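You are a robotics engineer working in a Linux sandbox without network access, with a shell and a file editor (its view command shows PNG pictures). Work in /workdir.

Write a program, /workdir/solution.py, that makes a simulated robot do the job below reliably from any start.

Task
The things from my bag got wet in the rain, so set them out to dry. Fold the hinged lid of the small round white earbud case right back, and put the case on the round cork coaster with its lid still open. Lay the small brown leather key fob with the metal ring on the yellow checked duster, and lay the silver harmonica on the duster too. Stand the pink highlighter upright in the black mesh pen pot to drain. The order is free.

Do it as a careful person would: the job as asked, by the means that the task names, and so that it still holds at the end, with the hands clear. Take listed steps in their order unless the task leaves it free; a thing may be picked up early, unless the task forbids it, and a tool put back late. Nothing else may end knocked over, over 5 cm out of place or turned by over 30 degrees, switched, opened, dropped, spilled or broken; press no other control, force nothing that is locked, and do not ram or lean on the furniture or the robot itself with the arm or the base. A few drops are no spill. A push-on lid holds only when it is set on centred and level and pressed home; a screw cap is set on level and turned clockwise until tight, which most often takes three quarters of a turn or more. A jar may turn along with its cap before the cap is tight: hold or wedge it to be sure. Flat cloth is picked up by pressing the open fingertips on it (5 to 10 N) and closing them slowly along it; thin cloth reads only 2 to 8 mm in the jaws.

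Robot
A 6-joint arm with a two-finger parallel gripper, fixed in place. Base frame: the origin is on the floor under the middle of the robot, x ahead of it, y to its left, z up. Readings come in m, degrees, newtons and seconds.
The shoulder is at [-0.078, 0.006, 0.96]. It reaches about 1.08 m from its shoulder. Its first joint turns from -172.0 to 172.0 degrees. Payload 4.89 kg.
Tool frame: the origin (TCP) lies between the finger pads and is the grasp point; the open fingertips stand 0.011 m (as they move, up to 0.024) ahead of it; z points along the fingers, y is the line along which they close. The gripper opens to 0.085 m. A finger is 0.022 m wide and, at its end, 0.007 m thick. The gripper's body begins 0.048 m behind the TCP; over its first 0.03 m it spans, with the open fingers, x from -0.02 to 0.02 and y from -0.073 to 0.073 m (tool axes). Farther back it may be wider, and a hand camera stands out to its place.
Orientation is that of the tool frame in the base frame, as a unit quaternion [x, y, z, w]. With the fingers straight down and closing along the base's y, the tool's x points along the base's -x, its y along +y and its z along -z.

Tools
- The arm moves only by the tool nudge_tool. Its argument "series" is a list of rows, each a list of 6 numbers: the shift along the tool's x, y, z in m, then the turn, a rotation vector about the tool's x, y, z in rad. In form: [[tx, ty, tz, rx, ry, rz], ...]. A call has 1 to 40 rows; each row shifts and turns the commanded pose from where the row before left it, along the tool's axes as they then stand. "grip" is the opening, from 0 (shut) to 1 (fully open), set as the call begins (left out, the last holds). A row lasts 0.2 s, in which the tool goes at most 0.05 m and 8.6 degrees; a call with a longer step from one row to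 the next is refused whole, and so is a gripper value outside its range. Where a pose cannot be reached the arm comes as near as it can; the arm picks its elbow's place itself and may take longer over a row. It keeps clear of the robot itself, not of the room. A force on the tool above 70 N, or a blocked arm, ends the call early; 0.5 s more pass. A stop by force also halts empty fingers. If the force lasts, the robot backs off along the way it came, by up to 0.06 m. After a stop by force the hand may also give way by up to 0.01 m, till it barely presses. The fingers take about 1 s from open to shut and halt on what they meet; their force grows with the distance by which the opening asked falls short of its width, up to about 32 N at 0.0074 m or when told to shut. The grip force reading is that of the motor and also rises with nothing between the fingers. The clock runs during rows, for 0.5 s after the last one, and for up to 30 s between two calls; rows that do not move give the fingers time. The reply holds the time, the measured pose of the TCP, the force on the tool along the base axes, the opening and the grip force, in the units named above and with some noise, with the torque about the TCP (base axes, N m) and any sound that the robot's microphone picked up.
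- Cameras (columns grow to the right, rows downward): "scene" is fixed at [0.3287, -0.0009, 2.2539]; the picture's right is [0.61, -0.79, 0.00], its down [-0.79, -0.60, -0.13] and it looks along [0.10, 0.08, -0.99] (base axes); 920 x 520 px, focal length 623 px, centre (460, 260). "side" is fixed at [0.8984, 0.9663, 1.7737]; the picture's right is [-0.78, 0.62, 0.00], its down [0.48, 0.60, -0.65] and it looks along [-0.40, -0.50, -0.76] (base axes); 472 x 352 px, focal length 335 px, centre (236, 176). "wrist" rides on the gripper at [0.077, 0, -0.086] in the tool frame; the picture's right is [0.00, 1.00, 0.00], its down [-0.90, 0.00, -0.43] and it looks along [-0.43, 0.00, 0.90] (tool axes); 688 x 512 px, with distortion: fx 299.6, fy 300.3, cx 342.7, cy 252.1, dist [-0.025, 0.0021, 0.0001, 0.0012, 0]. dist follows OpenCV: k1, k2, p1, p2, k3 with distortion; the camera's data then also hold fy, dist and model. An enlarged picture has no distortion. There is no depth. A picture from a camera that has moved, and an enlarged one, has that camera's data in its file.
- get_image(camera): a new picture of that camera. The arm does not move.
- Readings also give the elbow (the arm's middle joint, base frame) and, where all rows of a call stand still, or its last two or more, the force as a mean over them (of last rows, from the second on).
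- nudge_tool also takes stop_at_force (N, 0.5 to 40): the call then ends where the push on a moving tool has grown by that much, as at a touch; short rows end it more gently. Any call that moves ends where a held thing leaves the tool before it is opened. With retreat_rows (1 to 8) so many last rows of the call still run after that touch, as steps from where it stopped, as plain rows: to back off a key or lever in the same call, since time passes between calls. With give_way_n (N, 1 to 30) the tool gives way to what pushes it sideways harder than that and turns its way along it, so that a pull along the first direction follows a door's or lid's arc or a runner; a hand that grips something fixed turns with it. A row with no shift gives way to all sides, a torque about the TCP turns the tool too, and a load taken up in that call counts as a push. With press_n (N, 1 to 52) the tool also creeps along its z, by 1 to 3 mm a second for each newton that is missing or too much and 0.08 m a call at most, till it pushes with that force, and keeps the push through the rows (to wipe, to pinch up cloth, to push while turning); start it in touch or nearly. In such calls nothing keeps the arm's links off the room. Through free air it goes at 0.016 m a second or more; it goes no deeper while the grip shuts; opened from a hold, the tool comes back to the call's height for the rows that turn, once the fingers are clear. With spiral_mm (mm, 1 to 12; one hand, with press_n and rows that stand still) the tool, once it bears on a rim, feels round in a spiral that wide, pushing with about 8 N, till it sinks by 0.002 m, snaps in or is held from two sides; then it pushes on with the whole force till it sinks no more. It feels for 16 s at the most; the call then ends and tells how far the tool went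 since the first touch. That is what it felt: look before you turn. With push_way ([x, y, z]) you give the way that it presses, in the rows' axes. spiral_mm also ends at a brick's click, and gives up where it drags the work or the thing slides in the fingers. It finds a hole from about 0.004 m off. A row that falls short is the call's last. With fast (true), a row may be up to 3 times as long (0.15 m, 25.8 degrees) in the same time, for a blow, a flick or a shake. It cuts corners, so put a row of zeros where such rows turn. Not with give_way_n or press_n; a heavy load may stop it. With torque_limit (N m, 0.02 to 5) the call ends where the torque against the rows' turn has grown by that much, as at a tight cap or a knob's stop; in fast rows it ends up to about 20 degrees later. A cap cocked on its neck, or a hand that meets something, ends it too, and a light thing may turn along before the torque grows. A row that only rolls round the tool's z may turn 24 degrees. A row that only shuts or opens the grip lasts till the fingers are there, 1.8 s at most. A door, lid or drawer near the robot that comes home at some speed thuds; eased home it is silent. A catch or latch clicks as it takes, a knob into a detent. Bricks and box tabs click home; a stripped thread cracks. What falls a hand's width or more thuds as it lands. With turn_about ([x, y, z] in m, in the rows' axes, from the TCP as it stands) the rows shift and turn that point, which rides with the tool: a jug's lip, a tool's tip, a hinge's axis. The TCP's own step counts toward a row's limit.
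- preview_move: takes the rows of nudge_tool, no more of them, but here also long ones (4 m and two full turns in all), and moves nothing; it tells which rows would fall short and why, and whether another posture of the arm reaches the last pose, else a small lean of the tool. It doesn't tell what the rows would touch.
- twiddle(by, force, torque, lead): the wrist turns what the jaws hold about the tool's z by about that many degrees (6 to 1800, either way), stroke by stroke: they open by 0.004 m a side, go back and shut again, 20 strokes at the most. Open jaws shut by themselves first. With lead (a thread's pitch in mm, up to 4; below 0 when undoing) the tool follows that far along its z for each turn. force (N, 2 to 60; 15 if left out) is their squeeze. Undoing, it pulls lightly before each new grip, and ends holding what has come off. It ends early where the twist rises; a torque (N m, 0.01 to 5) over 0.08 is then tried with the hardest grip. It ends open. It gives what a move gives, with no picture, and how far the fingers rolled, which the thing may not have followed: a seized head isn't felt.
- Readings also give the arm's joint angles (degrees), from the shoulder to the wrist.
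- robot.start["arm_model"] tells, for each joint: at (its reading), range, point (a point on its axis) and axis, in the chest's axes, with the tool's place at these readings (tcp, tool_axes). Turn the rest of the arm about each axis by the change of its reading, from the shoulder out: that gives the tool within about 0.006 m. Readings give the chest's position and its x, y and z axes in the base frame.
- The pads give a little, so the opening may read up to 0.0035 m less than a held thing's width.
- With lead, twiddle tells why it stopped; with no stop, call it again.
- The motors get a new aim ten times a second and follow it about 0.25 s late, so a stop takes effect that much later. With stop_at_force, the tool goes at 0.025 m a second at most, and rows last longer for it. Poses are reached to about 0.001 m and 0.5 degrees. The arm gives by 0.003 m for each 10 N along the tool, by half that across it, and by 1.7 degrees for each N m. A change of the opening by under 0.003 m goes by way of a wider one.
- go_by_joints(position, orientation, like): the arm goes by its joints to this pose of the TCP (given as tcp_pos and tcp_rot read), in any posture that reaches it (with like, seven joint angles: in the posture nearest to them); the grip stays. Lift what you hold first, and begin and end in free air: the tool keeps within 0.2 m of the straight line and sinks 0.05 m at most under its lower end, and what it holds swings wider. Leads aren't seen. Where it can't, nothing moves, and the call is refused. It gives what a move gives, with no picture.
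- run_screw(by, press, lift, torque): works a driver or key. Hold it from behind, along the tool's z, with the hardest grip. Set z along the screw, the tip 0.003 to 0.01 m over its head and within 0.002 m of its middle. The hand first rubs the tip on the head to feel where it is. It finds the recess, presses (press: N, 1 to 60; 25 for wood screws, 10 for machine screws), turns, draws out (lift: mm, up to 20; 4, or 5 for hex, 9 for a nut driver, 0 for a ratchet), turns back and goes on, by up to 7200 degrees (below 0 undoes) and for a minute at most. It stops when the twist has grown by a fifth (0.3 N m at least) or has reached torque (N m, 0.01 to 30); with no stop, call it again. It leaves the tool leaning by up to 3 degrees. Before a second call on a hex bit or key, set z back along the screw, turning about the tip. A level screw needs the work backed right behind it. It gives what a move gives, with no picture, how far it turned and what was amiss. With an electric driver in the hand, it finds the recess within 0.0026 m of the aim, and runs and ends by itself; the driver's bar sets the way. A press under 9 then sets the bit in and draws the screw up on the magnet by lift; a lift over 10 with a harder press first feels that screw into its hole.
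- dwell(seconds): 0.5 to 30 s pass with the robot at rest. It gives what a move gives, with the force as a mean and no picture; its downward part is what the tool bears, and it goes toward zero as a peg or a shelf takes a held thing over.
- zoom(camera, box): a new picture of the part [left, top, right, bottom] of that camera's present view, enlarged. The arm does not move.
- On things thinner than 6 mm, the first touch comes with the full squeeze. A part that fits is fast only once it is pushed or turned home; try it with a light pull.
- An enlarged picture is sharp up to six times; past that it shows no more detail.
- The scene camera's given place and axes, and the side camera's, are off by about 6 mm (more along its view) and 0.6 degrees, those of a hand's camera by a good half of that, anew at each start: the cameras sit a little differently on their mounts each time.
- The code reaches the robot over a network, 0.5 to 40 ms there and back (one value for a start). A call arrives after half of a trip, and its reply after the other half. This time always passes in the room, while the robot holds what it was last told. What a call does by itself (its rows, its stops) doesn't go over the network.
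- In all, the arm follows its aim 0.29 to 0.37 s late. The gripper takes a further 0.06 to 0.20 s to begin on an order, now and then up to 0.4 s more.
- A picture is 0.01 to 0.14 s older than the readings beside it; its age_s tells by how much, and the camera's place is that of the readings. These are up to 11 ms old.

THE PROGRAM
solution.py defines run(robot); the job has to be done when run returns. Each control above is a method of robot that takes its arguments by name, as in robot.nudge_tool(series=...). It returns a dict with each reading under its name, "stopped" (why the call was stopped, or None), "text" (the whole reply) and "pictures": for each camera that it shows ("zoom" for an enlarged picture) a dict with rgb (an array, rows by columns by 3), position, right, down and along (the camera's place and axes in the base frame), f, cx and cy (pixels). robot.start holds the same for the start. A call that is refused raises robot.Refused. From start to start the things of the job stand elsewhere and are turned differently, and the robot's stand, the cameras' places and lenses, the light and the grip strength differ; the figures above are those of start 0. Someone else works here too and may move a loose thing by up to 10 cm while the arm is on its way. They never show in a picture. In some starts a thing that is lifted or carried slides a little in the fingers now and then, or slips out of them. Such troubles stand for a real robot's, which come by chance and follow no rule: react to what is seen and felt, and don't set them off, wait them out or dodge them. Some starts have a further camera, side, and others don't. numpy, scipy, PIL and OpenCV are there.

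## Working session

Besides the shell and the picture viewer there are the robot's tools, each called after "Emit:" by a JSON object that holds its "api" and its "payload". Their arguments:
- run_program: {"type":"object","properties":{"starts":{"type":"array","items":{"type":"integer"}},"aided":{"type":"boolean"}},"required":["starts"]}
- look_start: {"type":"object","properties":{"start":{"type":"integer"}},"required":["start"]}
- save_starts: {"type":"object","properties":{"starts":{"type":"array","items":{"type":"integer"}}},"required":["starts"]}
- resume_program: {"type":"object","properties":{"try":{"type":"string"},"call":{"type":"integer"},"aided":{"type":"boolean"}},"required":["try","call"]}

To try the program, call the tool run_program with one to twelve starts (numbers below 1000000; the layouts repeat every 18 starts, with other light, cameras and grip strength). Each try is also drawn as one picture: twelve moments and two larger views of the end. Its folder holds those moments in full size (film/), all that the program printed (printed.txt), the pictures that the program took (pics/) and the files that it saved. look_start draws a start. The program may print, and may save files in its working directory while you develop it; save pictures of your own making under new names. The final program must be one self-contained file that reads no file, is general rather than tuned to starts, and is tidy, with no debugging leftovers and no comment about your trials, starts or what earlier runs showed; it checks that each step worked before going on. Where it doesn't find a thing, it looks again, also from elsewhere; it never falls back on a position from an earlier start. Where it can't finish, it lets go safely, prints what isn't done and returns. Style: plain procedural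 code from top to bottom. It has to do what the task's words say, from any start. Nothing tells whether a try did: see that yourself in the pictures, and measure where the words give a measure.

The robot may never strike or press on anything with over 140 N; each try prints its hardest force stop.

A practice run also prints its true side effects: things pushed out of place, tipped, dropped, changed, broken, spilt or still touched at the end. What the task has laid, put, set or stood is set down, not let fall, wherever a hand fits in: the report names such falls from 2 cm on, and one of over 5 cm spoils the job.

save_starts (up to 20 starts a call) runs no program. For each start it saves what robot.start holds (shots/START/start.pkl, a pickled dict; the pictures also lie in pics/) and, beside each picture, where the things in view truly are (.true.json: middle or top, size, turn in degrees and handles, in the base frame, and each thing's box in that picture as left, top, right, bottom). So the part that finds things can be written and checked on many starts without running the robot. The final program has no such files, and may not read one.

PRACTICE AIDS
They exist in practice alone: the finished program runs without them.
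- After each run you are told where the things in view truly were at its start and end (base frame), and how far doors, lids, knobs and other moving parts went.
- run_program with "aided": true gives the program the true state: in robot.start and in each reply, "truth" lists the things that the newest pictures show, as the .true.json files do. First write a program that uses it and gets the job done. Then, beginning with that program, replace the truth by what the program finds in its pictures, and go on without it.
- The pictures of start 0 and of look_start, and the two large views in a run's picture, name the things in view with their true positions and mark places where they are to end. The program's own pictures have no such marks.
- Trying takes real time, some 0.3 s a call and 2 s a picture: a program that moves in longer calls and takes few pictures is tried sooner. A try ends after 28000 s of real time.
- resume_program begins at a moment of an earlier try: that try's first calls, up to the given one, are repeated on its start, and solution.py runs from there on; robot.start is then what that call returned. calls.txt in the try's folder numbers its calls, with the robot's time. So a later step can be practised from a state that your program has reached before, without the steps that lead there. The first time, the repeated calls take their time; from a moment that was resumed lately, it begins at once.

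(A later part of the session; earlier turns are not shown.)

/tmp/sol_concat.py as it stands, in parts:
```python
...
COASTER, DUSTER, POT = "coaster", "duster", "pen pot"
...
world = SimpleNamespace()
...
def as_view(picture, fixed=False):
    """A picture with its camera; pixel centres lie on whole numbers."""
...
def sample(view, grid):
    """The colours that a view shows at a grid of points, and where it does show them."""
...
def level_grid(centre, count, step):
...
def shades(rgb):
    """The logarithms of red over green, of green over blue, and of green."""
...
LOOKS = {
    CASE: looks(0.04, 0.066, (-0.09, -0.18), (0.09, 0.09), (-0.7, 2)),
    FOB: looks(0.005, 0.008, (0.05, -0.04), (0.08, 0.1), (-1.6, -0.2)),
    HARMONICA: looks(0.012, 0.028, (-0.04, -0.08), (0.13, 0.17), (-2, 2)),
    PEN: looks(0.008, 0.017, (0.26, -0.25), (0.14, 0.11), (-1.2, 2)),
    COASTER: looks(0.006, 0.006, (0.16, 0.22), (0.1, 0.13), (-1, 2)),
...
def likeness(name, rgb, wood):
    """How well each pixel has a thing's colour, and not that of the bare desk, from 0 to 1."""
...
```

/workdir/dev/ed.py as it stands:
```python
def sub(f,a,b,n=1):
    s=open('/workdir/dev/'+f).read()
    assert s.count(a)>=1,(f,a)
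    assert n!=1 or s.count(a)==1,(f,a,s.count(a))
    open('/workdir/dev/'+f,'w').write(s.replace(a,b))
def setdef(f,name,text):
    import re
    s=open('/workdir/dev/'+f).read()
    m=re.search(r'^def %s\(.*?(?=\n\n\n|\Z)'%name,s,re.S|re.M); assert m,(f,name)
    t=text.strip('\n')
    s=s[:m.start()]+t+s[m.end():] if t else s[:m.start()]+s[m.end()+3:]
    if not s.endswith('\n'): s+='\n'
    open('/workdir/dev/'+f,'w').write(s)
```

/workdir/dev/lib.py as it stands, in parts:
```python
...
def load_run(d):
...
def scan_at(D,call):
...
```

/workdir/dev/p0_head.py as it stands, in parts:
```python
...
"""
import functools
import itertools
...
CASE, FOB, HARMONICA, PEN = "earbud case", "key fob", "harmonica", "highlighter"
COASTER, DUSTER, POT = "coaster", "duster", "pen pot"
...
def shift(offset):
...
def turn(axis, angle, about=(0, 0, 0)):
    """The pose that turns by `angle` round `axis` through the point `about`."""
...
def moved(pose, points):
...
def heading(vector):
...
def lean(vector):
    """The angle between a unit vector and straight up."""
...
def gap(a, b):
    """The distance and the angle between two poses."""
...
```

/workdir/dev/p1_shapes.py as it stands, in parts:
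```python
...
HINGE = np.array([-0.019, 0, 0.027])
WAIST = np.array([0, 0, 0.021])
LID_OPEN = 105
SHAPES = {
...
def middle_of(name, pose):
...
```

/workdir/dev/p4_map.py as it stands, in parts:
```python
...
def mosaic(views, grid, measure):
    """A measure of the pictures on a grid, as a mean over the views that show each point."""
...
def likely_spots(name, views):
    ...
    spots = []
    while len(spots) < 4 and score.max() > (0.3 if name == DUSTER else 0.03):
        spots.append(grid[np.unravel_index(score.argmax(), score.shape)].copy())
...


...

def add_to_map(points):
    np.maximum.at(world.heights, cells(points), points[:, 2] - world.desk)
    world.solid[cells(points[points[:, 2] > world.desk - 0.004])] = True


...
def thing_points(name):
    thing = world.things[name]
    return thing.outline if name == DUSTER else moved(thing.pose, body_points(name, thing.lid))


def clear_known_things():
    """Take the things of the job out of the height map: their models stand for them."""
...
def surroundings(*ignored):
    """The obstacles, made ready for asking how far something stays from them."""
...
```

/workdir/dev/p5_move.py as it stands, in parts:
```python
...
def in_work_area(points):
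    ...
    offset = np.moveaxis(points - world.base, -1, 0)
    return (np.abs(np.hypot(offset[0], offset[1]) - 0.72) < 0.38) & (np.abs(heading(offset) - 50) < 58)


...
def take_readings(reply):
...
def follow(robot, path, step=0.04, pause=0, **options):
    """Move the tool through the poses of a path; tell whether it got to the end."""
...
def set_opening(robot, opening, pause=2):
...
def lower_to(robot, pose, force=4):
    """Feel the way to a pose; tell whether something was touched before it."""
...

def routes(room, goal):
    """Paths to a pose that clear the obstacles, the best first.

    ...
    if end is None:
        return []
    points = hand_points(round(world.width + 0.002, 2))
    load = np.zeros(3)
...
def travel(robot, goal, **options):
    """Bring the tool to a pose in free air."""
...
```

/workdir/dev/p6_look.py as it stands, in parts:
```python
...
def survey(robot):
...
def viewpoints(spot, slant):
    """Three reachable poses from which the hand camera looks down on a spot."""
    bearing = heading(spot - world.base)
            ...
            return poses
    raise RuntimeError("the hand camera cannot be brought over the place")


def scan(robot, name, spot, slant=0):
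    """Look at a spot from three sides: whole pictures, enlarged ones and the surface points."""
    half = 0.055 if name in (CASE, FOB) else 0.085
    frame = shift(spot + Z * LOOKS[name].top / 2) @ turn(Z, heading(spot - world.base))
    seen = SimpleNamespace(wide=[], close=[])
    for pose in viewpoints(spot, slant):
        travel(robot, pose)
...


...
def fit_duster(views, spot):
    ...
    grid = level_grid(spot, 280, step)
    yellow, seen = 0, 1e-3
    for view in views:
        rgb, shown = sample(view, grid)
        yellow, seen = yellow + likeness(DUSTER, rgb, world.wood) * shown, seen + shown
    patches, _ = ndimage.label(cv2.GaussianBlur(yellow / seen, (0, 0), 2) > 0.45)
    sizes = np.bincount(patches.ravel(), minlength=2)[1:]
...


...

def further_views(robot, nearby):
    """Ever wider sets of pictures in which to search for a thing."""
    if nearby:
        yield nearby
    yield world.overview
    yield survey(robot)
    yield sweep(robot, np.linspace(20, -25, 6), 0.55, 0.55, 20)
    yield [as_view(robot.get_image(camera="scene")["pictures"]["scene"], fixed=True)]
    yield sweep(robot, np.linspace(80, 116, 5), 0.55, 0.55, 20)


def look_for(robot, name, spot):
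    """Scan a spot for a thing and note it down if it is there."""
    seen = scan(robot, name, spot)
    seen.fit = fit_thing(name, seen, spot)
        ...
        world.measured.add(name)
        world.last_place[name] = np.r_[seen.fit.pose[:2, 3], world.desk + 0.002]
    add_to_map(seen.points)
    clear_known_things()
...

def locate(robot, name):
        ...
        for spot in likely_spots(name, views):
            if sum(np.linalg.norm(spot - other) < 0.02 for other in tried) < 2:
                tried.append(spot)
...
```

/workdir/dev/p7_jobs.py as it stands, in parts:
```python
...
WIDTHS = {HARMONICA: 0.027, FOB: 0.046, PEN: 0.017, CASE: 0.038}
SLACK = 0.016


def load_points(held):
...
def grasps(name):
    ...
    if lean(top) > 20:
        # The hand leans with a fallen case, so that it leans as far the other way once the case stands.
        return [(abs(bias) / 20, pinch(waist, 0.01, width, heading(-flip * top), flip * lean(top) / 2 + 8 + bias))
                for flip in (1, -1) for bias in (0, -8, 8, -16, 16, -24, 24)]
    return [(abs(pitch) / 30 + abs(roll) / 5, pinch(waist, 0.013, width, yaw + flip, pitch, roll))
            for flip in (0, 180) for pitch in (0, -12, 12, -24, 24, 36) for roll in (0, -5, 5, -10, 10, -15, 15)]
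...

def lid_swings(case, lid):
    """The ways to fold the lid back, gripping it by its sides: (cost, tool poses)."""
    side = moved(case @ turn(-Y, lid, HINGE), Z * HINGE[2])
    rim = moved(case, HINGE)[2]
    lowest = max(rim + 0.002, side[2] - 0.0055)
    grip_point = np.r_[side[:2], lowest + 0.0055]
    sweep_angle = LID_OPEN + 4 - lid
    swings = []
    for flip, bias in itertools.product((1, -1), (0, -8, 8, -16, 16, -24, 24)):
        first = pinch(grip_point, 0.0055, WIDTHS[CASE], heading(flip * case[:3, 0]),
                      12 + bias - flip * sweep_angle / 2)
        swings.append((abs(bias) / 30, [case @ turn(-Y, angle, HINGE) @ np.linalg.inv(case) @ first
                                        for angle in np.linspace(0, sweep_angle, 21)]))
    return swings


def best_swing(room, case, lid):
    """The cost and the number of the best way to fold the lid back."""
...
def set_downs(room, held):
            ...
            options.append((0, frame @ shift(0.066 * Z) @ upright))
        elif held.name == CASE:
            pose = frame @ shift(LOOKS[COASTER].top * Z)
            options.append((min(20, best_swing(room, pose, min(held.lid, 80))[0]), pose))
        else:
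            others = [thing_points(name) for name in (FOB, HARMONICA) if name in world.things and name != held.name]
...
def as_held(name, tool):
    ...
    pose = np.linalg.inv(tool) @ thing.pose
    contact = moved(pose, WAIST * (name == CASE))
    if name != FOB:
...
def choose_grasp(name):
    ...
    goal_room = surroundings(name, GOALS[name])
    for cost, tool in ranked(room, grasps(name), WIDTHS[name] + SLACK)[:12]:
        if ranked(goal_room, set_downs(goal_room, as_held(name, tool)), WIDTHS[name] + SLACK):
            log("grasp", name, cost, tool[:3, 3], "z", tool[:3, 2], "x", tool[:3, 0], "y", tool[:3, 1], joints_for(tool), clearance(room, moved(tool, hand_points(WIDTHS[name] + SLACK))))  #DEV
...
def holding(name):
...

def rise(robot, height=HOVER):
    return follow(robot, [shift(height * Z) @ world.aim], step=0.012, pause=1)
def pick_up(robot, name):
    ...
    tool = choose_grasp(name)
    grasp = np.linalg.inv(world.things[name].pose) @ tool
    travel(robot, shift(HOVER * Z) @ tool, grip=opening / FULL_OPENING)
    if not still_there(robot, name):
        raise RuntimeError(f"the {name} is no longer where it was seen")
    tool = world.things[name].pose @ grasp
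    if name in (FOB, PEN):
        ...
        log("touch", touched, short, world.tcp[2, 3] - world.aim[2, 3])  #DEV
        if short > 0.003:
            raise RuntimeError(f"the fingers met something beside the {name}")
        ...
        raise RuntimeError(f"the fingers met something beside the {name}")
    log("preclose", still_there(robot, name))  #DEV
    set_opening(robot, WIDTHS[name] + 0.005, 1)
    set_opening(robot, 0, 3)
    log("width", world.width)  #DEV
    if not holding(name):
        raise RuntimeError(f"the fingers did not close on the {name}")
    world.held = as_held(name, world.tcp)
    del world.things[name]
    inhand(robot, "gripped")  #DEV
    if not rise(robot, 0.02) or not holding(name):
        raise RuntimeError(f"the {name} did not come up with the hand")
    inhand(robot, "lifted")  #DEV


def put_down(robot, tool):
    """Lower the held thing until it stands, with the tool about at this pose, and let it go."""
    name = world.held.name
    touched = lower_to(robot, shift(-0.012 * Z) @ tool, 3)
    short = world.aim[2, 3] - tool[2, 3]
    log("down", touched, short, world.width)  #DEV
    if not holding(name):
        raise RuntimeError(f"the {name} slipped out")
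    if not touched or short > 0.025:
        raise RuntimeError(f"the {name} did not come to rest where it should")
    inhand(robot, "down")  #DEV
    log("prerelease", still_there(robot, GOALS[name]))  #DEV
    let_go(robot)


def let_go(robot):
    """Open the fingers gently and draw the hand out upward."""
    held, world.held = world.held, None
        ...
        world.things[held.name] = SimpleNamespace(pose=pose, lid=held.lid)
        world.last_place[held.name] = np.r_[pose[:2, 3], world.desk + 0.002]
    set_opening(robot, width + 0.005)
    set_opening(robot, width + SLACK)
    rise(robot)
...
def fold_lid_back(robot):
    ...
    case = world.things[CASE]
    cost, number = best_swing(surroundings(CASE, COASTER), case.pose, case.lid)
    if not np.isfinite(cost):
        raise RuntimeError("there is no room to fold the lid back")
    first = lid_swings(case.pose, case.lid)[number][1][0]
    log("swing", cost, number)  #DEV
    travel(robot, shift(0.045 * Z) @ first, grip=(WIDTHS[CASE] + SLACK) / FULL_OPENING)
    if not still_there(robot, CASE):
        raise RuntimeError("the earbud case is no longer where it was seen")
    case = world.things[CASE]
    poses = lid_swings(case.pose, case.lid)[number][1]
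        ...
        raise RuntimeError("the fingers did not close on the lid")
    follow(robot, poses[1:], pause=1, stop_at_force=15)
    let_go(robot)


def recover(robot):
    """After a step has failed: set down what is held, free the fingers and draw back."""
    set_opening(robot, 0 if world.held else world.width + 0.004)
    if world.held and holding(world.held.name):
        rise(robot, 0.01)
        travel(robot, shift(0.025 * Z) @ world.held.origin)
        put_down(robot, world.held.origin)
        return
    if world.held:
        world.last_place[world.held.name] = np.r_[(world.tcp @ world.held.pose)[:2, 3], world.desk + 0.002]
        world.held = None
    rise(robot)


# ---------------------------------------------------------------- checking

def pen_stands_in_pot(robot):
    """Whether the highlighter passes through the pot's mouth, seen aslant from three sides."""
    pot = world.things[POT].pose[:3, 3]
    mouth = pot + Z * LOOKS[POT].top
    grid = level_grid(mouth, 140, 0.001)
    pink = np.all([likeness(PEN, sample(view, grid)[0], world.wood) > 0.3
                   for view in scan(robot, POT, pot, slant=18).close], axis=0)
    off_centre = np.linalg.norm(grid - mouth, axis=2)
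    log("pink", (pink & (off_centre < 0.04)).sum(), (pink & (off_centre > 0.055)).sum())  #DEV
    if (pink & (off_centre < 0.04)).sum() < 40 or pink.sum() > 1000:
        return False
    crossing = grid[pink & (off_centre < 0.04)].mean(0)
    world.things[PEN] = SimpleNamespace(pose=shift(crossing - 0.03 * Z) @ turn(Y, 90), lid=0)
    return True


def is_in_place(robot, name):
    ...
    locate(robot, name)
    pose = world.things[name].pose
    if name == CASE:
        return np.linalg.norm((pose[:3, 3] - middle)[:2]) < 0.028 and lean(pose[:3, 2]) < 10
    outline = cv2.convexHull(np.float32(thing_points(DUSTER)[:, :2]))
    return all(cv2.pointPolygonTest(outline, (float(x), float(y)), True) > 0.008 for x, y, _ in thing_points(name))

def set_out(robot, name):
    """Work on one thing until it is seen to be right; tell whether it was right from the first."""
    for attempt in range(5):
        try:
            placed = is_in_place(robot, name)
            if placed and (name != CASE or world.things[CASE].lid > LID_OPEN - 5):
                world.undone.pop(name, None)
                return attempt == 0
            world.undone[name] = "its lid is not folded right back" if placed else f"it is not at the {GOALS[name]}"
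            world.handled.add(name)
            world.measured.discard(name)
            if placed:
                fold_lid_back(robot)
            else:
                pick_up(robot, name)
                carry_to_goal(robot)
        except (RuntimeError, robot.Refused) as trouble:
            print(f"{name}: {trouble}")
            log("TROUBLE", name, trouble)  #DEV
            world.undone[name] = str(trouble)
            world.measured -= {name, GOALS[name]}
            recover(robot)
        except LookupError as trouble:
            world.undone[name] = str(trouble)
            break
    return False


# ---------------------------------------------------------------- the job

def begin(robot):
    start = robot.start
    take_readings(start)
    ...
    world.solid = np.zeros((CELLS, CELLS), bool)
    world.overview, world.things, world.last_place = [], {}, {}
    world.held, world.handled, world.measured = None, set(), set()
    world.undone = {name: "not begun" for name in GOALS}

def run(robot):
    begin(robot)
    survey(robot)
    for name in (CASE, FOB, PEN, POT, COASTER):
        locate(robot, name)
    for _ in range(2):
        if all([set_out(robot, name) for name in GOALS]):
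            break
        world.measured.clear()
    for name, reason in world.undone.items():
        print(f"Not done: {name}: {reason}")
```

View /tmp/a.png

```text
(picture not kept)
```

```bash
cd /workdir/dev && cat > t5.py <<'E'
from lib import *
for run,calls in (('007_start36',[299]),('007_start38',[502]),('007_start39',[288,346]),('007_start40',[300]),('007_start41',[370])):
    D=load_run(run)
    for c in calls:
        s=scan_at(D,c); pot=s.close[0].things[POT]['pose'][:3,3]; out=[]
        g=(pot+np.linspace(.06,.1,20)[:,None]*Z)[None]
        print([np.median(shades(sample(v,g)[0])[0]-world.wood,0).round(2) for v in s.close])
        for h in (.06,.07,.08,.09,.1):
            grid=level_grid(pot+h*Z,140,.001); off=np.linalg.norm(grid-pot-h*Z,axis=2)
            pink=np.all([(shades(sample(v,grid)[0])-world.wood)@(1,-1,0)>.25 for v in s.close],axis=0)
            out.append((int((pink&(off<.04)).sum()),int((pink&(off>.055)).sum())))
        print(run,c,out)
E
python3 t5.py
```

```text
[array([ 0.35, -0.18, -0.61], dtype=float32), array([ 0.34, -0.19, -0.65], dtype=float32), array([ 0.34, -0.23, -0.72], dtype=float32)]
007_start36 299 [(462, 0), (467, 0), (419, 0), (346, 0), (255, 0)]
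[array([ 0.44, -0.13, -1.  ], dtype=float32), array([ 0.46, -0.1 , -1.12], dtype=float32), array([ 0.42, -0.18, -0.95], dtype=float32)]
007_start38 502 [(456, 0), (494, 0), (517, 0), (500, 0), (478, 0)]
[array([ 0.02, -0.02, -1.17], dtype=float32), array([ 0.08,  0.16, -1.17], dtype=float32), array([ 0.02, -0.01, -0.99], dtype=float32)]
007_start39 288 [(0, 25), (0, 11), (0, 0), (0, 0), (0, 0)]
[array([ 0.38, -0.21, -0.81], dtype=float32), array([ 0.4 , -0.19, -0.81], dtype=float32), array([ 0.37, -0.22, -0.55], dtype=float32)]
007_start39 346 [(400, 29), (455, 14), (484, 0), (476, 0), (466, 0)]
[array([ 0.38, -0.22, -0.85], dtype=float32), array([ 0.39, -0.21, -0.86], dtype=float32), array([ 0.36, -0.25, -0.59], dtype=float32)]
007_start40 300 [(421, 74), (459, 23), (495, 0), (490, 0), (471, 0)]
[array([ 0.44, -0.13, -1.05], dtype=float32), array([ 0.44, -0.11, -1.11], dtype=float32), array([ 0.41, -0.21, -0.76], dtype=float32)]
007_start41 370 [(457, 0), (455, 0), (404, 0), (334, 0), (252, 0)]
```

```bash
cd /workdir/dev && cat > e1.py <<'E'
from ed import *
sub('p4_map.py','(0.3 if name == DUSTER else 0.03)','(0.4 if name == DUSTER else 0.04)')
sub('p5_move.py','- 50) < 58)','- 50) < 45)')
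sub('p5_move.py','''def routes(room, goal):''','''def press_down(robot, force):
    """Bear straight down with a force for a moment."""
    take_readings(robot.nudge_tool(series=[[0.0] * 6] * 8, press_n=force, push_way=(-world.aim[2, :3]).tolist()))
    world.aim = shift(Z * (world.tcp[2, 3] - 0.0003 * force - world.aim[2, 3])) @ world.aim


def routes(room, goal):''')
sub('p6_look.py','''    add_to_map(points)
    clear_known_things()
    world.overview =''','''    world.heights[:] = 0
    add_to_map(points)
    clear_known_things()
    world.overview =''')
sub('p6_look.py','''    raise RuntimeError("the hand camera cannot be brought over the place")
''','''    return []
''')
sub('p6_look.py','''"""Three reachable poses from which the hand camera looks down on a spot."""''','''"""Three poses from which the hand camera looks down on a spot; none if it is out of reach."""''')
sub('p6_look.py','''    half = 0.055 if name in (CASE, FOB) else 0.085
''','''    poses = viewpoints(spot, slant)
    if not poses:
        raise RuntimeError(f"the hand camera cannot be brought over the {name}")
    half = {FOB: 0.055, CASE: 0.065}.get(name, 0.085)
''')
sub('p6_look.py','for pose in viewpoints(spot, slant):','for pose in poses:')
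setdef('p6_look.py','further_views','''
def further_views(robot, nearby):
    """One set of pictures after another in which to search for a thing."""
    if nearby:
        yield nearby
    else:
        yield world.overview
    yield survey(robot)
    yield [as_view(robot.get_image(camera="scene")["pictures"]["scene"], fixed=True)]


def note_place(name, pose):
    world.last_place[name] = np.r_[middle_of(name, pose)[:2], world.desk + 0.002]
''')
sub('p6_look.py','''        world.last_place[name] = np.r_[seen.fit.pose[:2, 3], world.desk + 0.002]
''','''        note_place(name, seen.fit.pose)
''')
sub('p6_look.py','''            if sum(np.linalg.norm(spot - other) < 0.02 for other in tried) < 2:''','''            if sum(np.linalg.norm(spot - other) < 0.02 for other in tried) < 2 and viewpoints(spot, 0):''')
sub('p6_look.py','''    yellow, seen = 0, 1e-3
    for view in views:
        rgb, shown = sample(view, grid)
        yellow, seen = yellow + likeness(DUSTER, rgb, world.wood) * shown, seen + shown
    patches, _ = ndimage.label(cv2.GaussianBlur(yellow / seen, (0, 0), 2) > 0.45)''','''    yellow = mosaic(views, grid, lambda rgb: likeness(DUSTER, rgb, world.wood))
    patches, _ = ndimage.label(cv2.GaussianBlur(yellow, (0, 0), 2) > 0.4)''')

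f='p7_jobs.py'
sub(f,'SLACK = 0.016\n','SLACK = 0.016\nOPEN_ENOUGH = LID_OPEN - 5\n')
setdef(f,'lid_swings','''
def lid_swings(case, lid):
    """The ways to fold the lid back, gripping it by its sides: (cost, tool poses).

    The swing goes on past the lid's stop, so that the case leans back on its heel.
    """
    side = moved(case @ turn(-Y, lid, HINGE), Z * HINGE[2])
    rim = moved(case, HINGE)[2]
    grip_point = np.r_[side[:2], max(rim + 0.0075, side[2])]
    motions = [turn(-Y, angle, HINGE) for angle in np.linspace(0, LID_OPEN - lid, 19)]
    motions += [turn(-Y, angle, HEEL) @ motions[-1] for angle in (5, 10)]
    motions = [shift(0.002 * Z * (number > 0)) @ case @ motion @ np.linalg.inv(case)
               for number, motion in enumerate(motions)]
    return [(abs(bias) / 30, motions @ pinch(grip_point, 0.0055, WIDTHS[CASE], heading(flip * case[:3, 0]),
                                             12 + bias - flip * (LID_OPEN + 10 - lid) / 2))
            for flip in (1, -1) for bias in (0, -8, 8, -16, 16, -24, 24)]
''')
sub('p1_shapes.py','LID_OPEN = 105','HEEL = np.array([-0.009, 0, 0])\nLID_OPEN = 105')
sub(f,'''        elif held.name == CASE:
            pose = frame @ shift(LOOKS[COASTER].top * Z)
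            options.append((min(20, best_swing(room, pose, min(held.lid, 80))[0]), pose))
''','''        elif held.name == CASE and held.lid >= OPEN_ENOUGH:
            options.append((0, frame @ shift(LOOKS[COASTER].top * Z)))
        elif held.name == CASE:
            # Until its lid is folded, the case needs room behind it, and room for the hand's swing.
            pose = frame @ shift(LOOKS[COASTER].top * Z + 0.02 * X)
            options.append((min(20, best_swing(room, pose, min(held.lid, 80))[0]), pose))
''')
sub(f,'contact = moved(pose, WAIST * (name == CASE))','contact = middle_of(name, pose)')
sub(f,'''    for cost, tool in ranked(room, grasps(name), WIDTHS[name] + SLACK)[:12]:
''','''    options = [(cost + sum(np.dot(gap(tool, failed), (1000, 1)) < 15 for failed in world.failed_grasps), tool)
               for cost, tool in grasps(name)]
    for cost, tool in ranked(room, options, WIDTHS[name] + SLACK)[:12]:
''')
sub(f,'''    grasp = np.linalg.inv(world.things[name].pose) @ tool
''','''    world.failed_grasps.append(tool)
    grasp = np.linalg.inv(world.things[name].pose) @ tool
''')
sub(f,'''    if not still_there(robot, name):
        raise RuntimeError(f"the {name} is no longer where it was seen")
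''','''    confirm_place(robot, name)
''')
sub(f,'if short > 0.003:','if short > 0.0055:')
sub(f,'''    log("preclose", still_there(robot, name))  #DEV
''','''    confirm_place(robot, name)
''')
sub(f,'''    inhand(robot, "gripped")  #DEV
''','')
sub(f,'''    inhand(robot, "lifted")  #DEV
''','''    world.failed_grasps.pop()
''')
setdef(f,'put_down','''
def put_down(robot, tool):
    """Lower the held thing until it stands, with the tool about at this pose, and let it go."""
    name = world.held.name
    touched = lower_to(robot, shift(-0.012 * Z) @ tool, 3)
    short = world.aim[2, 3] - tool[2, 3]
    log("down", touched, short, world.width)  #DEV
    confirm_hold()
    if not touched or short > 0.025:
        raise RuntimeError(f"the {name} did not come to rest where it should")
    if name == CASE:
        # The open case only just balances, so its foot has to lie quite flat when it is let go.
        press_down(robot, 9)
        press_down(robot, 4)
    inhand(robot, "down")  #DEV
    let_go(robot)
''')
sub(f,'''        world.last_place[held.name] = np.r_[pose[:2, 3], world.desk + 0.002]
    set_opening(robot, width + 0.005)
''','''        note_place(held.name, pose)
    set_opening(robot, width + 0.005, 4)
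''')
sub(f,'''    if not holding(name):
        raise RuntimeError(f"the {name} slipped out")
    if not still_there(robot, goal):
        raise RuntimeError(f"the {goal} is no longer where it was seen")
    tool = shift(world.things[goal].pose[:3, 3] - before) @ tool
''','''    confirm_hold()
    confirm_place(robot, goal)
    tool = shift(world.things[goal].pose[:3, 3] - before) @ tool
    lower_to(robot, shift((0.75 * LOOKS[goal].top + 0.004) * Z) @ tool, 3)
    confirm_hold()
    confirm_place(robot, goal)
''')
sub(f,'''    if not still_there(robot, CASE):
        raise RuntimeError("the earbud case is no longer where it was seen")
''','''    confirm_place(robot, CASE)
''')
sub(f,'''    follow(robot, poses[1:], pause=1, stop_at_force=15)
    let_go(robot)
''','''    follow(robot, poses[1:], pause=1, stop_at_force=15)
    let_go(robot)
    case.pose, case.lid = case.pose @ turn(-Y, 45, HEEL), LID_OPEN
    note_place(CASE, case.pose)
''')
sub(f,'''def rise(robot''','''def confirm_hold():
    if not holding(world.held.name):
        raise RuntimeError(f"the {world.held.name} slipped out of the fingers")


def confirm_place(robot, name):
    if not still_there(robot, name):
        raise RuntimeError(f"the {name} is no longer where it was seen")


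def rise(robot''')
setdef(f,'recover','''
def recover(robot):
    """After a step has failed: put back what is held, or else set it down on the spot, and draw back."""
    set_opening(robot, 0 if world.held else world.width + 0.004)
    if world.held and holding(world.held.name):
        rise(robot, 0.01)
        with contextlib.suppress(RuntimeError, robot.Refused):
            travel(robot, shift(0.025 * Z) @ world.held.origin)
    if world.held and holding(world.held.name):
        lower_to(robot, shift((world.desk - world.aim[2, 3]) * Z) @ world.aim, 3)
        let_go(robot)
    if world.held:
        note_place(world.held.name, world.tcp @ world.held.pose)
        world.held = None
    rise(robot, max(0, world.desk + 0.1 - world.aim[2, 3]))
''')
sub('p0_head.py','import functools','import contextlib\nimport functools')
setdef(f,'pen_stands_in_pot','''
def pen_stands_in_pot(robot):
    """Whether the highlighter passes through the pot's mouth, seen aslant from three sides."""
    pot = world.things[POT].pose[:3, 3]
    mouth = pot + Z * (LOOKS[POT].top - 0.01)
    grid = level_grid(mouth, 90, 0.001)
    pink = np.linalg.norm(grid - mouth, axis=2) < 0.04
    for view in scan(robot, POT, pot, slant=18).close:
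        pink &= (shades(sample(view, grid)[0]) - world.wood) @ (1, -1, 0) > 0.25
    log("pink", pink.sum())  #DEV
    if not 60 < pink.sum() < 1500:
        return False
    world.things[PEN] = SimpleNamespace(pose=shift(grid[pink].mean(0) - 0.024 * Z) @ turn(Y, 90), lid=0)
    return True
''')
sub(f,'''        return np.linalg.norm((pose[:3, 3] - middle)[:2]) < 0.028 and lean(pose[:3, 2]) < 10
''','''        stands = np.linalg.norm((thing.pose[:3, 3] - middle)[:2]) < 0.03 and lean(thing.pose[:3, 2]) < 10
        return stands and (thing.lid >= OPEN_ENOUGH
                           or np.isfinite(best_swing(surroundings(CASE, COASTER), thing.pose, thing.lid)[0]))
''')
sub(f,'''    pose = world.things[name].pose
    if name == CASE:
        stands''','''    thing = world.things[name]
    if name == CASE:
        stands''')
sub(f,'''    cost, number = best_swing(surroundings(CASE, COASTER), case.pose, case.lid)
    if not np.isfinite(cost):
        raise RuntimeError("there is no room to fold the lid back")
''','''    number = best_swing(surroundings(CASE, COASTER), case.pose, case.lid)[1]
''')
sub(f,'log("swing", cost, number)','log("swing", number)')
setdef(f,'set_out','''
def set_out(robot, name):
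    """Work on one thing until it is seen to be right; tell whether it was right from the first."""
    troubles = 0
    for step in itertools.count():
        try:
            placed = is_in_place(robot, name)
            if placed and (name != CASE or world.things[CASE].lid >= OPEN_ENOUGH):
                world.undone.pop(name, None)
                return step == 0
            world.undone[name] = "its lid is not folded right back" if placed else "it is not set in its place"
            if step == 10 or troubles == 4:
                return False
            world.handled.add(name)
            world.measured.discard(name)
            if placed:
                fold_lid_back(robot)
            else:
                pick_up(robot, name)
                carry_to_goal(robot)
        except (RuntimeError, robot.Refused) as trouble:
            log("TROUBLE", name, trouble)  #DEV
            troubles += 1
            world.undone[name] = str(trouble)
            world.measured -= {name, GOALS[name]}
            recover(robot)
            if step == 10 or troubles > 4:
                return False
        except LookupError as trouble:
            world.undone[name] = str(trouble)
            return False
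''')
sub(f,'''    world.overview, world.things, world.last_place = [], {}, {}
''','''    world.overview, world.failed_grasps = [], []
    world.things, world.last_place = {}, {}
''')
setdef(f,'run','''
def run(robot):
    begin(robot)
    for _ in range(4):
        try:
            if world.undone:
                survey(robot)
            for name in (CASE, FOB, PEN, POT, COASTER):
                if name not in world.last_place:
                    with contextlib.suppress(LookupError):
                        locate(robot, name)
            # The job is done once a whole round finds nothing left to do.
            if all([set_out(robot, name) for name in GOALS]):
                break
        except (RuntimeError, robot.Refused):
            log("TROUBLE outside", __import__("traceback").format_exc())  #DEV
            recover(robot)
        world.measured.clear()
    for name, reason in world.undone.items():
        print(f"Not done: {name}: {reason}")
''')
E
python3 e1.py && tail -c 200 p7_jobs.py | cat -A | tail -4; cat > x5.py <<'E'
def exp(robot):
    begin(robot); room=surroundings(CASE,COASTER) ; home=shift([.351,.460,.756])@turn(Z,-90); rng=np.random.default_rng(2)
    def tr(tag):
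        r=robot.dwell(seconds=.5)
        robot.get_image(camera="wrist"); t=_T[CASE]; P=_true(CASE); log(tag,'t',t['tilt'],'l',_T[CASE+' lid']['now'],'z',t['centre'][2],'w',world.width,'f',r['wrist_force'],'aim',np.round(1000*(np.array(r['tcp_pos'])-world.aim[:3,3]),1))
        world.things[CASE]=SimpleNamespace(pose=P,lid=_T[CASE+' lid']['now']); return world.things[CASE]
    def go(T): follow(robot,[shift(.05*Z)@T,T],step=.025,pause=1,grip=.056/.085)
    c=tr('now'); c.pose[2,3]=.756; poses=lid_swings(c.pose,c.lid)[0][1]
    go(poses[0]); set_opening(robot,.042,1); set_opening(robot,.033,3); follow(robot,[shift(-.02*k/20*Y)@p for k,p in enumerate(poses)],pause=1); tr('swung'); set_opening(robot,.056,5)
    c=tr('now')
    for k in range(27):
        var=k%3
        if lean(c.pose[:3,2])<20:
            set_opening(robot,0,3); follow(robot,[shift(.001*Z)@c.pose@turn(-Y,14,HEEL)@np.linalg.inv(c.pose)@world.aim]); set_opening(robot,.056,6); c=tr('tip')
        rise(robot,.05)
        o=[g for g in ranked(room,grasps(CASE),.054) if (g[1][:3,1]@c.pose[:3,1]<0)==(k<15)]
        T=shift(rng.uniform(-.0015,.0015,3))@o[0][1]
        if k==15: travel(robot,shift(.05*Z)@T)
        go(T); set_opening(robot,.044,1)
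        set_opening(robot,0,3); hd=as_held(CASE,world.tcp)
        e=rng.uniform(-2,2,2)*(.6,1)
        T=home@turn(X,e[0])@turn(Y,e[1])@np.linalg.inv(hd.pose); follow(robot,[shift(.015*Z)@world.aim,shift(.015*Z)@T,shift(.006*Z)@T]); t=lower_to(robot,shift(-.008*Z)@T,3)
        for f in ((9,4),(9,),(12,2))[var]: press_down(robot,f)
        tr('V%d'%var); w=world.width
        set_opening(robot,w+.005,4); set_opening(robot,.054,4); c=tr('F%d'%var)
E
python3 mkx.py 007_start40 x5.py
```

```text
            recover(robot)$
        world.measured.clear()$
    for name, reason in world.undone.items():$
        print(f"Not done: {name}: {reason}")$
173796
```

Emit:
{"api": "resume_program", "payload": {"try": "007_start40", "call": 333, "aided": true}}

```text
start 40: the program ran to its end; ended at 1154 s after 478 calls; force stops 0; side effects: none; picture: runs/013_start40/film.png
truly, at the start (base frame, m): earbud case lid middle [0.148, 0.791, 0.796], turned to 29.7 degrees (shut 0.0, open 105.0); earbud case middle [0.154, 0.789, 0.767], turned 74.0 degrees; coaster middle [0.351, 0.476, 0.753], turned 159.0 degrees; key fob middle [0.315, 0.77, 0.756], turned -139.0 degrees; duster middle [0.449, 0.275, 0.751], its own corners [[0.338, 0.155, 0.751], [0.553, 0.16, 0.753], [0.551, 0.379, 0.753], [0.336, 0.375, 0.752]], 100% lying open; harmonica middle [0.56, 0.631, 0.76], turned 10.0 degrees; highlighter middle [0.441, 0.635, 0.758], turned -101.0 degrees; pen pot middle [0.68, 0.583, 0.799], turned 65.0 degrees
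truly, at the end (base frame, m): earbud case lid middle [0.349, 0.517, 0.769], turned to 105.0 degrees (shut 0.0, open 105.0); earbud case middle [0.349, 0.475, 0.772], turned 0.0 degrees; coaster middle [0.36, 0.483, 0.753], turned 162.0 degrees; key fob middle [0.45, 0.246, 0.754], turned 180.0 degrees; duster middle [0.449, 0.275, 0.751], its own corners [[0.338, 0.155, 0.751], [0.553, 0.16, 0.753], [0.551, 0.379, 0.753], [0.336, 0.375, 0.752]], 100% lying open; harmonica middle [0.447, 0.315, 0.761], turned 0.0 degrees; highlighter middle [0.678, 0.584, 0.815], turned -39.0 degrees; pen pot middle [0.679, 0.583, 0.799], turned 65.0 degrees; aa battery middle [0.602, 0.2, 0.757], turned 70.0 degrees; mixer middle [0.72, 0.36, 0.772], turned -90.0 degrees; aa battery middle [0.633, 0.188, 0.757], turned 95.0 degrees; memory stick middle [0.674, 0.675, 0.754], turned 20.0 degrees; computer mouse middle [0.4, 0.89, 0.772], turned 8.0 degrees
truly, parts that move: earbud case lid turns from 0 (shut) to 105 (open) degrees: 29.7 at the start, 28.9 to 105 on the way, 105 at the end; microphone fader slides from 0 (shut) to 60 (open) mm: 0 at the start, 0 to 0 on the way, 0 at the end; keyboard fader slides from 0 (shut) to 60 (open) mm: 0 at the start, 0 to 0 on the way, 0 at the end; computer fader slides from 0 (shut) to 60 (open) mm: 0 at the start, 0 to 0 on the way, 0 at the end; main fader slides from 0 (shut) to 60 (open) mm: 0 at the start, 0 to 0 on the way, 0 at the end; microphone gain knob turns from -135 (shut) to 135 (open) degrees: -135 at the start, -135 to -135 on the way, -135 at the end; keyboard gain knob turns from -135 (shut) to 135 (open) degrees: -135 at the start, -135 to -135 on the way, -135 at the end; computer gain knob turns from -135 (shut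) to 135 (open) degrees: -135 at the start, -135 to -135 on the way, -135 at the end
```

```bash
cd /workdir/dev && grep -E " (V[0-9]|F[0-9]|swung|now) " ../runs/013_start40/log.txt | cut -d' ' -f3- | sed -E 's/^(F[0-9] t [0-9]+ l [0-9.]+).*/=> \1/' | paste -sd' ' | sed 's/ V\([0-9]\)/\nV\1/g'
```

```text
now t 0 l 29.5 z 0.77 w 0.0849 f [0.1, -0.6, 0.0] aim [0.0,0.0,0.0] swung t 10 l 105 z 0.774 w 0.0382 f [0.2, 0.2, 0.0] aim [-1.4,0.8,0.4] now t 50 l 105 z 0.771 w 0.0563 f [-0.1, -0.7, -0.6] aim [-1.4,0.8,0.4] short stopped in row 4: the force on the tool changed by as much as was asked; the commanded pose now lies on the row's line, as far along as the tool got True 0.007442 0.2633 [-0.2, 0.7, -0.4] []
V0 t 0 l 105 z 0.769 w 0.0372 f [-0.1, -0.8, 4.1] aim [-0.0,0.3,1.2] => F0 t 0 l 105 short stopped in row 4: the force on the tool changed by as much as was asked; the commanded pose now lies on the row's line, as far along as the tool got True 0.008457 0.1727 [0.1, -0.6, 0.9] []
V1 t 1 l 104.8 z 0.769 w 0.0364 f [0.5, 0.3, 8.5] aim [-0.2,0.6,2.7] => F1 t 0 l 104.8 short stopped in row 3: the force on the tool changed by as much as was asked; the commanded pose now lies on the row's line, as far along as the tool got True 0.008931 0.2292 [0.5, -1.0, 0.2] []
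V2 t 0 l 105 z 0.77 w 0.0349 f [-0.9, 0.7, 0.9] aim [-0.1,0.1,0.7] => F2 t 0 l 105 short stopped in row 4: the force on the tool changed by as much as was asked; the commanded pose now lies on the row's line, as far along as the tool got True 0.008643 0.3686 [-0.4, -1.5, 0.0] []
V0 t 1 l 105 z 0.77 w 0.0354 f [-1.1, -0.5, 2.0] aim [0.6,0.6,1.2] => F0 t 0 l 105 short stopped in row 4: the force on the tool changed by as much as was asked; the commanded pose now lies on the row's line, as far along as the tool got True 0.008146 0.2457 [0.3, -0.7, 0.5] []
V1 t 1 l 105 z 0.769 w 0.0348 f [-0.5, -0.6, 8.2] aim [0.2,1.0,2.6] => F1 t 0 l 105 short stopped in row 4: the force on the tool changed by as much as was asked; the commanded pose now lies on the row's line, as far along as the tool got True 0.008595 0.2904 [0.5, 0.6, 0.7] []
V2 t 1 l 105 z 0.77 w 0.0366 f [-0.3, 0.3, 0.0] aim [-0.3,-0.0,0.6] => F2 t 1 l 105 short stopped in row 4: the force on the tool changed by as much as was asked; the commanded pose now lies on the row's line, as far along as the tool got True 0.008039 0.3457 [-0.7, -0.5, 1.3] []
V0 t 2 l 102.4 z 0.77 w 0.0348 f [-0.5, -0.4, 4.1] aim [-0.1,-0.5,1.2] => F0 t 0 l 102.5 short stopped in row 4: the force on the tool changed by as much as was asked; the commanded pose now lies on the row's line, as far along as the tool got True 0.008526 0.3682 [1.1, -0.9, 0.3] []
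V1 t 1 l 103.1 z 0.769 w 0.0367 f [0.1, -0.2, 9.2] aim [0.5,0.3,2.7] => F1 t 0 l 103.1 short stopped in row 4: the force on the tool changed by as much as was asked; the commanded pose now lies on the row's line, as far along as the tool got True 0.00877 0.1447 [-0.4, 0.4, -0.8] []
V2 t 0 l 103.4 z 0.769 w 0.037 f [-0.7, -0.6, 2.6] aim [0.5,-0.0,0.6] => F2 t 0 l 103.4 short stopped in row 4: the force on the tool changed by as much as was asked; the commanded pose now lies on the row's line, as far along as the tool got True 0.008511 0.1056 [-0.6, -0.3, 0.8] []
V0 t 0 l 104.6 z 0.769 w 0.035 f [0.4, -0.3, 2.5] aim [-0.2,0.7,1.2] => F0 t 0 l 104.6 short stopped in row 4: the force on the tool changed by as much as was asked; the commanded pose now lies on the row's line, as far along as the tool got True 0.008837 0.23 [-0.2, -0.8, 1.3] []
V1 t 0 l 104.7 z 0.769 w 0.0368 f [0.3, 0.8, 9.0] aim [1.0,0.7,2.7] => F1 t 0 l 104.7 short stopped in row 4: the force on the tool changed by as much as was asked; the commanded pose now lies on the row's line, as far along as the tool got True 0.00908 0.2043 [-0.7, -0.4, 0.9] []
V2 t 1 l 105 z 0.77 w 0.0368 f [-0.4, -0.5, 2.0] aim [0.8,0.8,0.6] => F2 t 0 l 105 short stopped in row 4: the force on the tool changed by as much as was asked; the commanded pose now lies on the row's line, as far along as the tool got True 0.008808 0.3088 [0.6, -0.1, 0.4] []
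V0 t 1 l 105 z 0.77 w 0.0368 f [0.0, 0.2, 4.2] aim [0.4,0.7,1.2] => F0 t 49 l 105 short stopped in row 4: the force on the tool changed by as much as was asked; the commanded pose now lies on the row's line, as far along as the tool got True 0.008032 0.2208 [-0.5, 0.2, 0.1] []
V1 t 0 l 105 z 0.769 w 0.0371 f [-0.1, 0.6, 6.9] aim [0.3,-0.7,2.7] => F1 t 2 l 105 short stopped in row 3: the force on the tool changed by as much as was asked; the commanded pose now lies on the row's line, as far along as the tool got True 0.01577 0.4661 [-0.9, 0.3, 0.4] []
V2 t 0 l 105 z 0.769 w 0.0346 f [0.6, 0.3, 2.2] aim [-0.3,0.8,0.6] => F2 t 0 l 105 short stopped in row 4: the force on the tool changed by as much as was asked; the commanded pose now lies on the row's line, as far along as the tool got True 0.008079 0.3694 [0.0, -0.2, 0.9] []
V0 t 0 l 105 z 0.769 w 0.0362 f [-0.8, -0.3, 5.5] aim [0.4,0.6,1.2] => F0 t 0 l 105 short stopped in row 4: the force on the tool changed by as much as was asked; the commanded pose now lies on the row's line, as far along as the tool got True 0.008329 0.1554 [0.2, 0.0, -0.1] []
V1 t 3 l 105 z 0.77 w 0.0346 f [-0.8, -0.4, 8.2] aim [-0.1,0.9,2.7] => F1 t 49 l 105 short stopped in row 4: the force on the tool changed by as much as was asked; the commanded pose now lies on the row's line, as far along as the tool got True 0.008331 0.481 [-0.2, 0.0, 0.7] []
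V2 t 1 l 105 z 0.77 w 0.0368 f [-0.1, -1.0, 0.5] aim [-0.4,0.8,0.6] => F2 t 49 l 105 short stopped in row 4: the force on the tool changed by as much as was asked; the commanded pose now lies on the row's line, as far along as the tool got True 0.008306 0.3808 [0.0, -0.8, 0.9] []
V0 t 1 l 105 z 0.77 w 0.0369 f [0.6, 0.3, 4.5] aim [0.2,-0.0,1.3] => F0 t 53 l 105 short stopped in row 4: the force on the tool changed by as much as was asked; the commanded pose now lies on the row's line, as far along as the tool got True 0.008573 0.2353 [0.3, -0.9, 2.2] []
V1 t 1 l 105 z 0.769 w 0.0368 f [0.1, -1.1, 9.6] aim [0.4,-0.0,2.7] => F1 t 1 l 105 short stopped in row 4: the force on the tool changed by as much as was asked; the commanded pose now lies on the row's line, as far along as the tool got True 0.008704 0.2477 [-0.7, -0.5, 0.6] []
V2 t 0 l 105 z 0.769 w 0.0368 f [-0.3, -0.5, 2.9] aim [1.0,0.5,0.6] => F2 t 0 l 105 short stopped in row 4: the force on the tool changed by as much as was asked; the commanded pose now lies on the row's line, as far along as the tool got True 0.008755 0.06776 [1.0, 0.5, -0.7] []
V0 t 0 l 105 z 0.769 w 0.0372 f [-0.2, 0.2, 3.1] aim [0.5,-0.3,1.2] => F0 t 0 l 105 short stopped in row 4: the force on the tool changed by as much as was asked; the commanded pose now lies on the row's line, as far along as the tool got True 0.008141 0.3355 [0.0, 0.3, -1.3] []
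V1 t 1 l 105 z 0.769 w 0.0349 f [0.0, 0.3, 9.1] aim [0.5,-0.3,2.7] => F1 t 49 l 105 short stopped in row 4: the force on the tool changed by as much as was asked; the commanded pose now lies on the row's line, as far along as the tool got True 0.008322 0.3392 [0.2, -0.7, 1.4] []
V2 t 0 l 105 z 0.769 w 0.0369 f [0.6, 0.3, 2.2] aim [-0.5,0.3,0.6] => F2 t 0 l 105 short stopped in row 2: the force on the tool changed by as much as was asked; the commanded pose now lies on the row's line, as far along as the tool got True 0.01802 0.5319 [-0.6, 1.3, -0.5] []
V0 t 1 l 105 z 0.77 w 0.0351 f [-0.5, 0.0, 4.7] aim [0.3,0.8,1.2] => F0 t 49 l 105 short stopped in row 4: the force on the tool changed by as much as was asked; the commanded pose now lies on the row's line, as far along as the tool got True 0.008627 0.3484 [0.5, -0.3, 0.1] []
V1 t 1 l 105 z 0.769 w 0.0364 f [0.4, -0.1, 9.6] aim [-0.5,-0.6,2.7] => F1 t 49 l 105 short stopped in row 3: the force on the tool changed by as much as was asked; the commanded pose now lies on the row's line, as far along as the tool got True 0.00904 0.4752 [0.3, -0.7, 0.7] []
V2 t 1 l 105 z 0.77 w 0.0368 f [-0.4, -0.1, -0.2] aim [-0.4,-0.1,0.6] => F2 t 49 l 105
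```

```bash
cd /workdir/dev && cat > e1.py <<'E'
from ed import *
sub('p7_jobs.py','''        # The hand leans with a fallen case, so that it leans as far the other way once the case stands.
        return [(abs(bias) / 20, pinch(waist, 0.01, width, heading(-flip * top), flip * lean(top) / 2 + 8 + bias))
                for flip in (1, -1) for bias in (0, -8, 8, -16, 16, -24, 24)]
''','''        # The hand leans with a case that lies, so that it is near upright once the case stands.
        return [(less / 10, pinch(waist, 0.013, width, heading(-flip * top), flip * (min(lean(top), 52) - less)))
                for flip in (1, -1) for less in range(0, 50, 8)]
''')
sub('x5.py','''if (g[1][:3,1]@c.pose[:3,1]<0)==(k<15)]''',''']''')
sub('x5.py','''        if k==15: travel(robot,shift(.05*Z)@T)
''','''        if k==0: log('lean',lean(-T[:3,2]))
''')
sub('x5.py','range(27)','range(24)')
E
python3 e1.py; python3 mkx.py 007_start40 x5.py
```

```text
173733
```

Emit:
{"api": "resume_program", "payload": {"try": "007_start40", "call": 333, "aided": true}}

```text
start 40: the program ran to its end; ended at 1045 s after 400 calls; force stops 0; side effects: none; picture: runs/014_start40/film.png
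truly, at the start (base frame, m): earbud case lid middle [0.148, 0.791, 0.796], turned to 29.7 degrees (shut 0.0, open 105.0); earbud case middle [0.154, 0.789, 0.767], turned 74.0 degrees; coaster middle [0.351, 0.476, 0.753], turned 159.0 degrees; key fob middle [0.315, 0.77, 0.756], turned -139.0 degrees; duster middle [0.449, 0.275, 0.751], its own corners [[0.338, 0.155, 0.751], [0.553, 0.16, 0.753], [0.551, 0.379, 0.753], [0.336, 0.375, 0.752]], 100% lying open; harmonica middle [0.56, 0.631, 0.76], turned 10.0 degrees; highlighter middle [0.441, 0.635, 0.758], turned -101.0 degrees; pen pot middle [0.68, 0.583, 0.799], turned 65.0 degrees
truly, at the end (base frame, m): earbud case lid middle [0.349, 0.491, 0.799], turned to 104.6 degrees (shut 0.0, open 105.0); earbud case middle [0.351, 0.461, 0.77], turned 2.0 degrees; coaster middle [0.359, 0.483, 0.753], turned 162.0 degrees; key fob middle [0.45, 0.246, 0.754], turned 180.0 degrees; duster middle [0.449, 0.275, 0.751], its own corners [[0.338, 0.155, 0.751], [0.553, 0.16, 0.753], [0.551, 0.379, 0.753], [0.336, 0.375, 0.752]], 100% lying open; harmonica middle [0.447, 0.315, 0.761], turned 0.0 degrees; highlighter middle [0.678, 0.584, 0.815], turned -39.0 degrees; pen pot middle [0.679, 0.583, 0.799], turned 65.0 degrees; aa battery middle [0.602, 0.2, 0.757], turned 70.0 degrees; mixer middle [0.72, 0.36, 0.772], turned -90.0 degrees; memory stick middle [0.674, 0.675, 0.754], turned 20.0 degrees; aa battery middle [0.633, 0.188, 0.757], turned 95.0 degrees; computer mouse middle [0.4, 0.89, 0.772], turned 8.0 degrees
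truly, parts that move: earbud case lid turns from 0 (shut) to 105 (open) degrees: 29.7 at the start, 28.8 to 105 on the way, 104.6 at the end; microphone fader slides from 0 (shut) to 60 (open) mm: 0 at the start, 0 to 0 on the way, 0 at the end; keyboard fader slides from 0 (shut) to 60 (open) mm: 0 at the start, 0 to 0 on the way, 0 at the end; computer fader slides from 0 (shut) to 60 (open) mm: 0 at the start, 0 to 0 on the way, 0 at the end; main fader slides from 0 (shut) to 60 (open) mm: 0 at the start, 0 to 0 on the way, 0 at the end; microphone gain knob turns from -135 (shut) to 135 (open) degrees: -135 at the start, -135 to -135 on the way, -135 at the end; keyboard gain knob turns from -135 (shut) to 135 (open) degrees: -135 at the start, -135 to -135 on the way, -135 at the end; computer gain knob turns from -135 (shut) to 135 (open) degrees: -135 at the start, -135 to -135 on the way, -135 at the end
```

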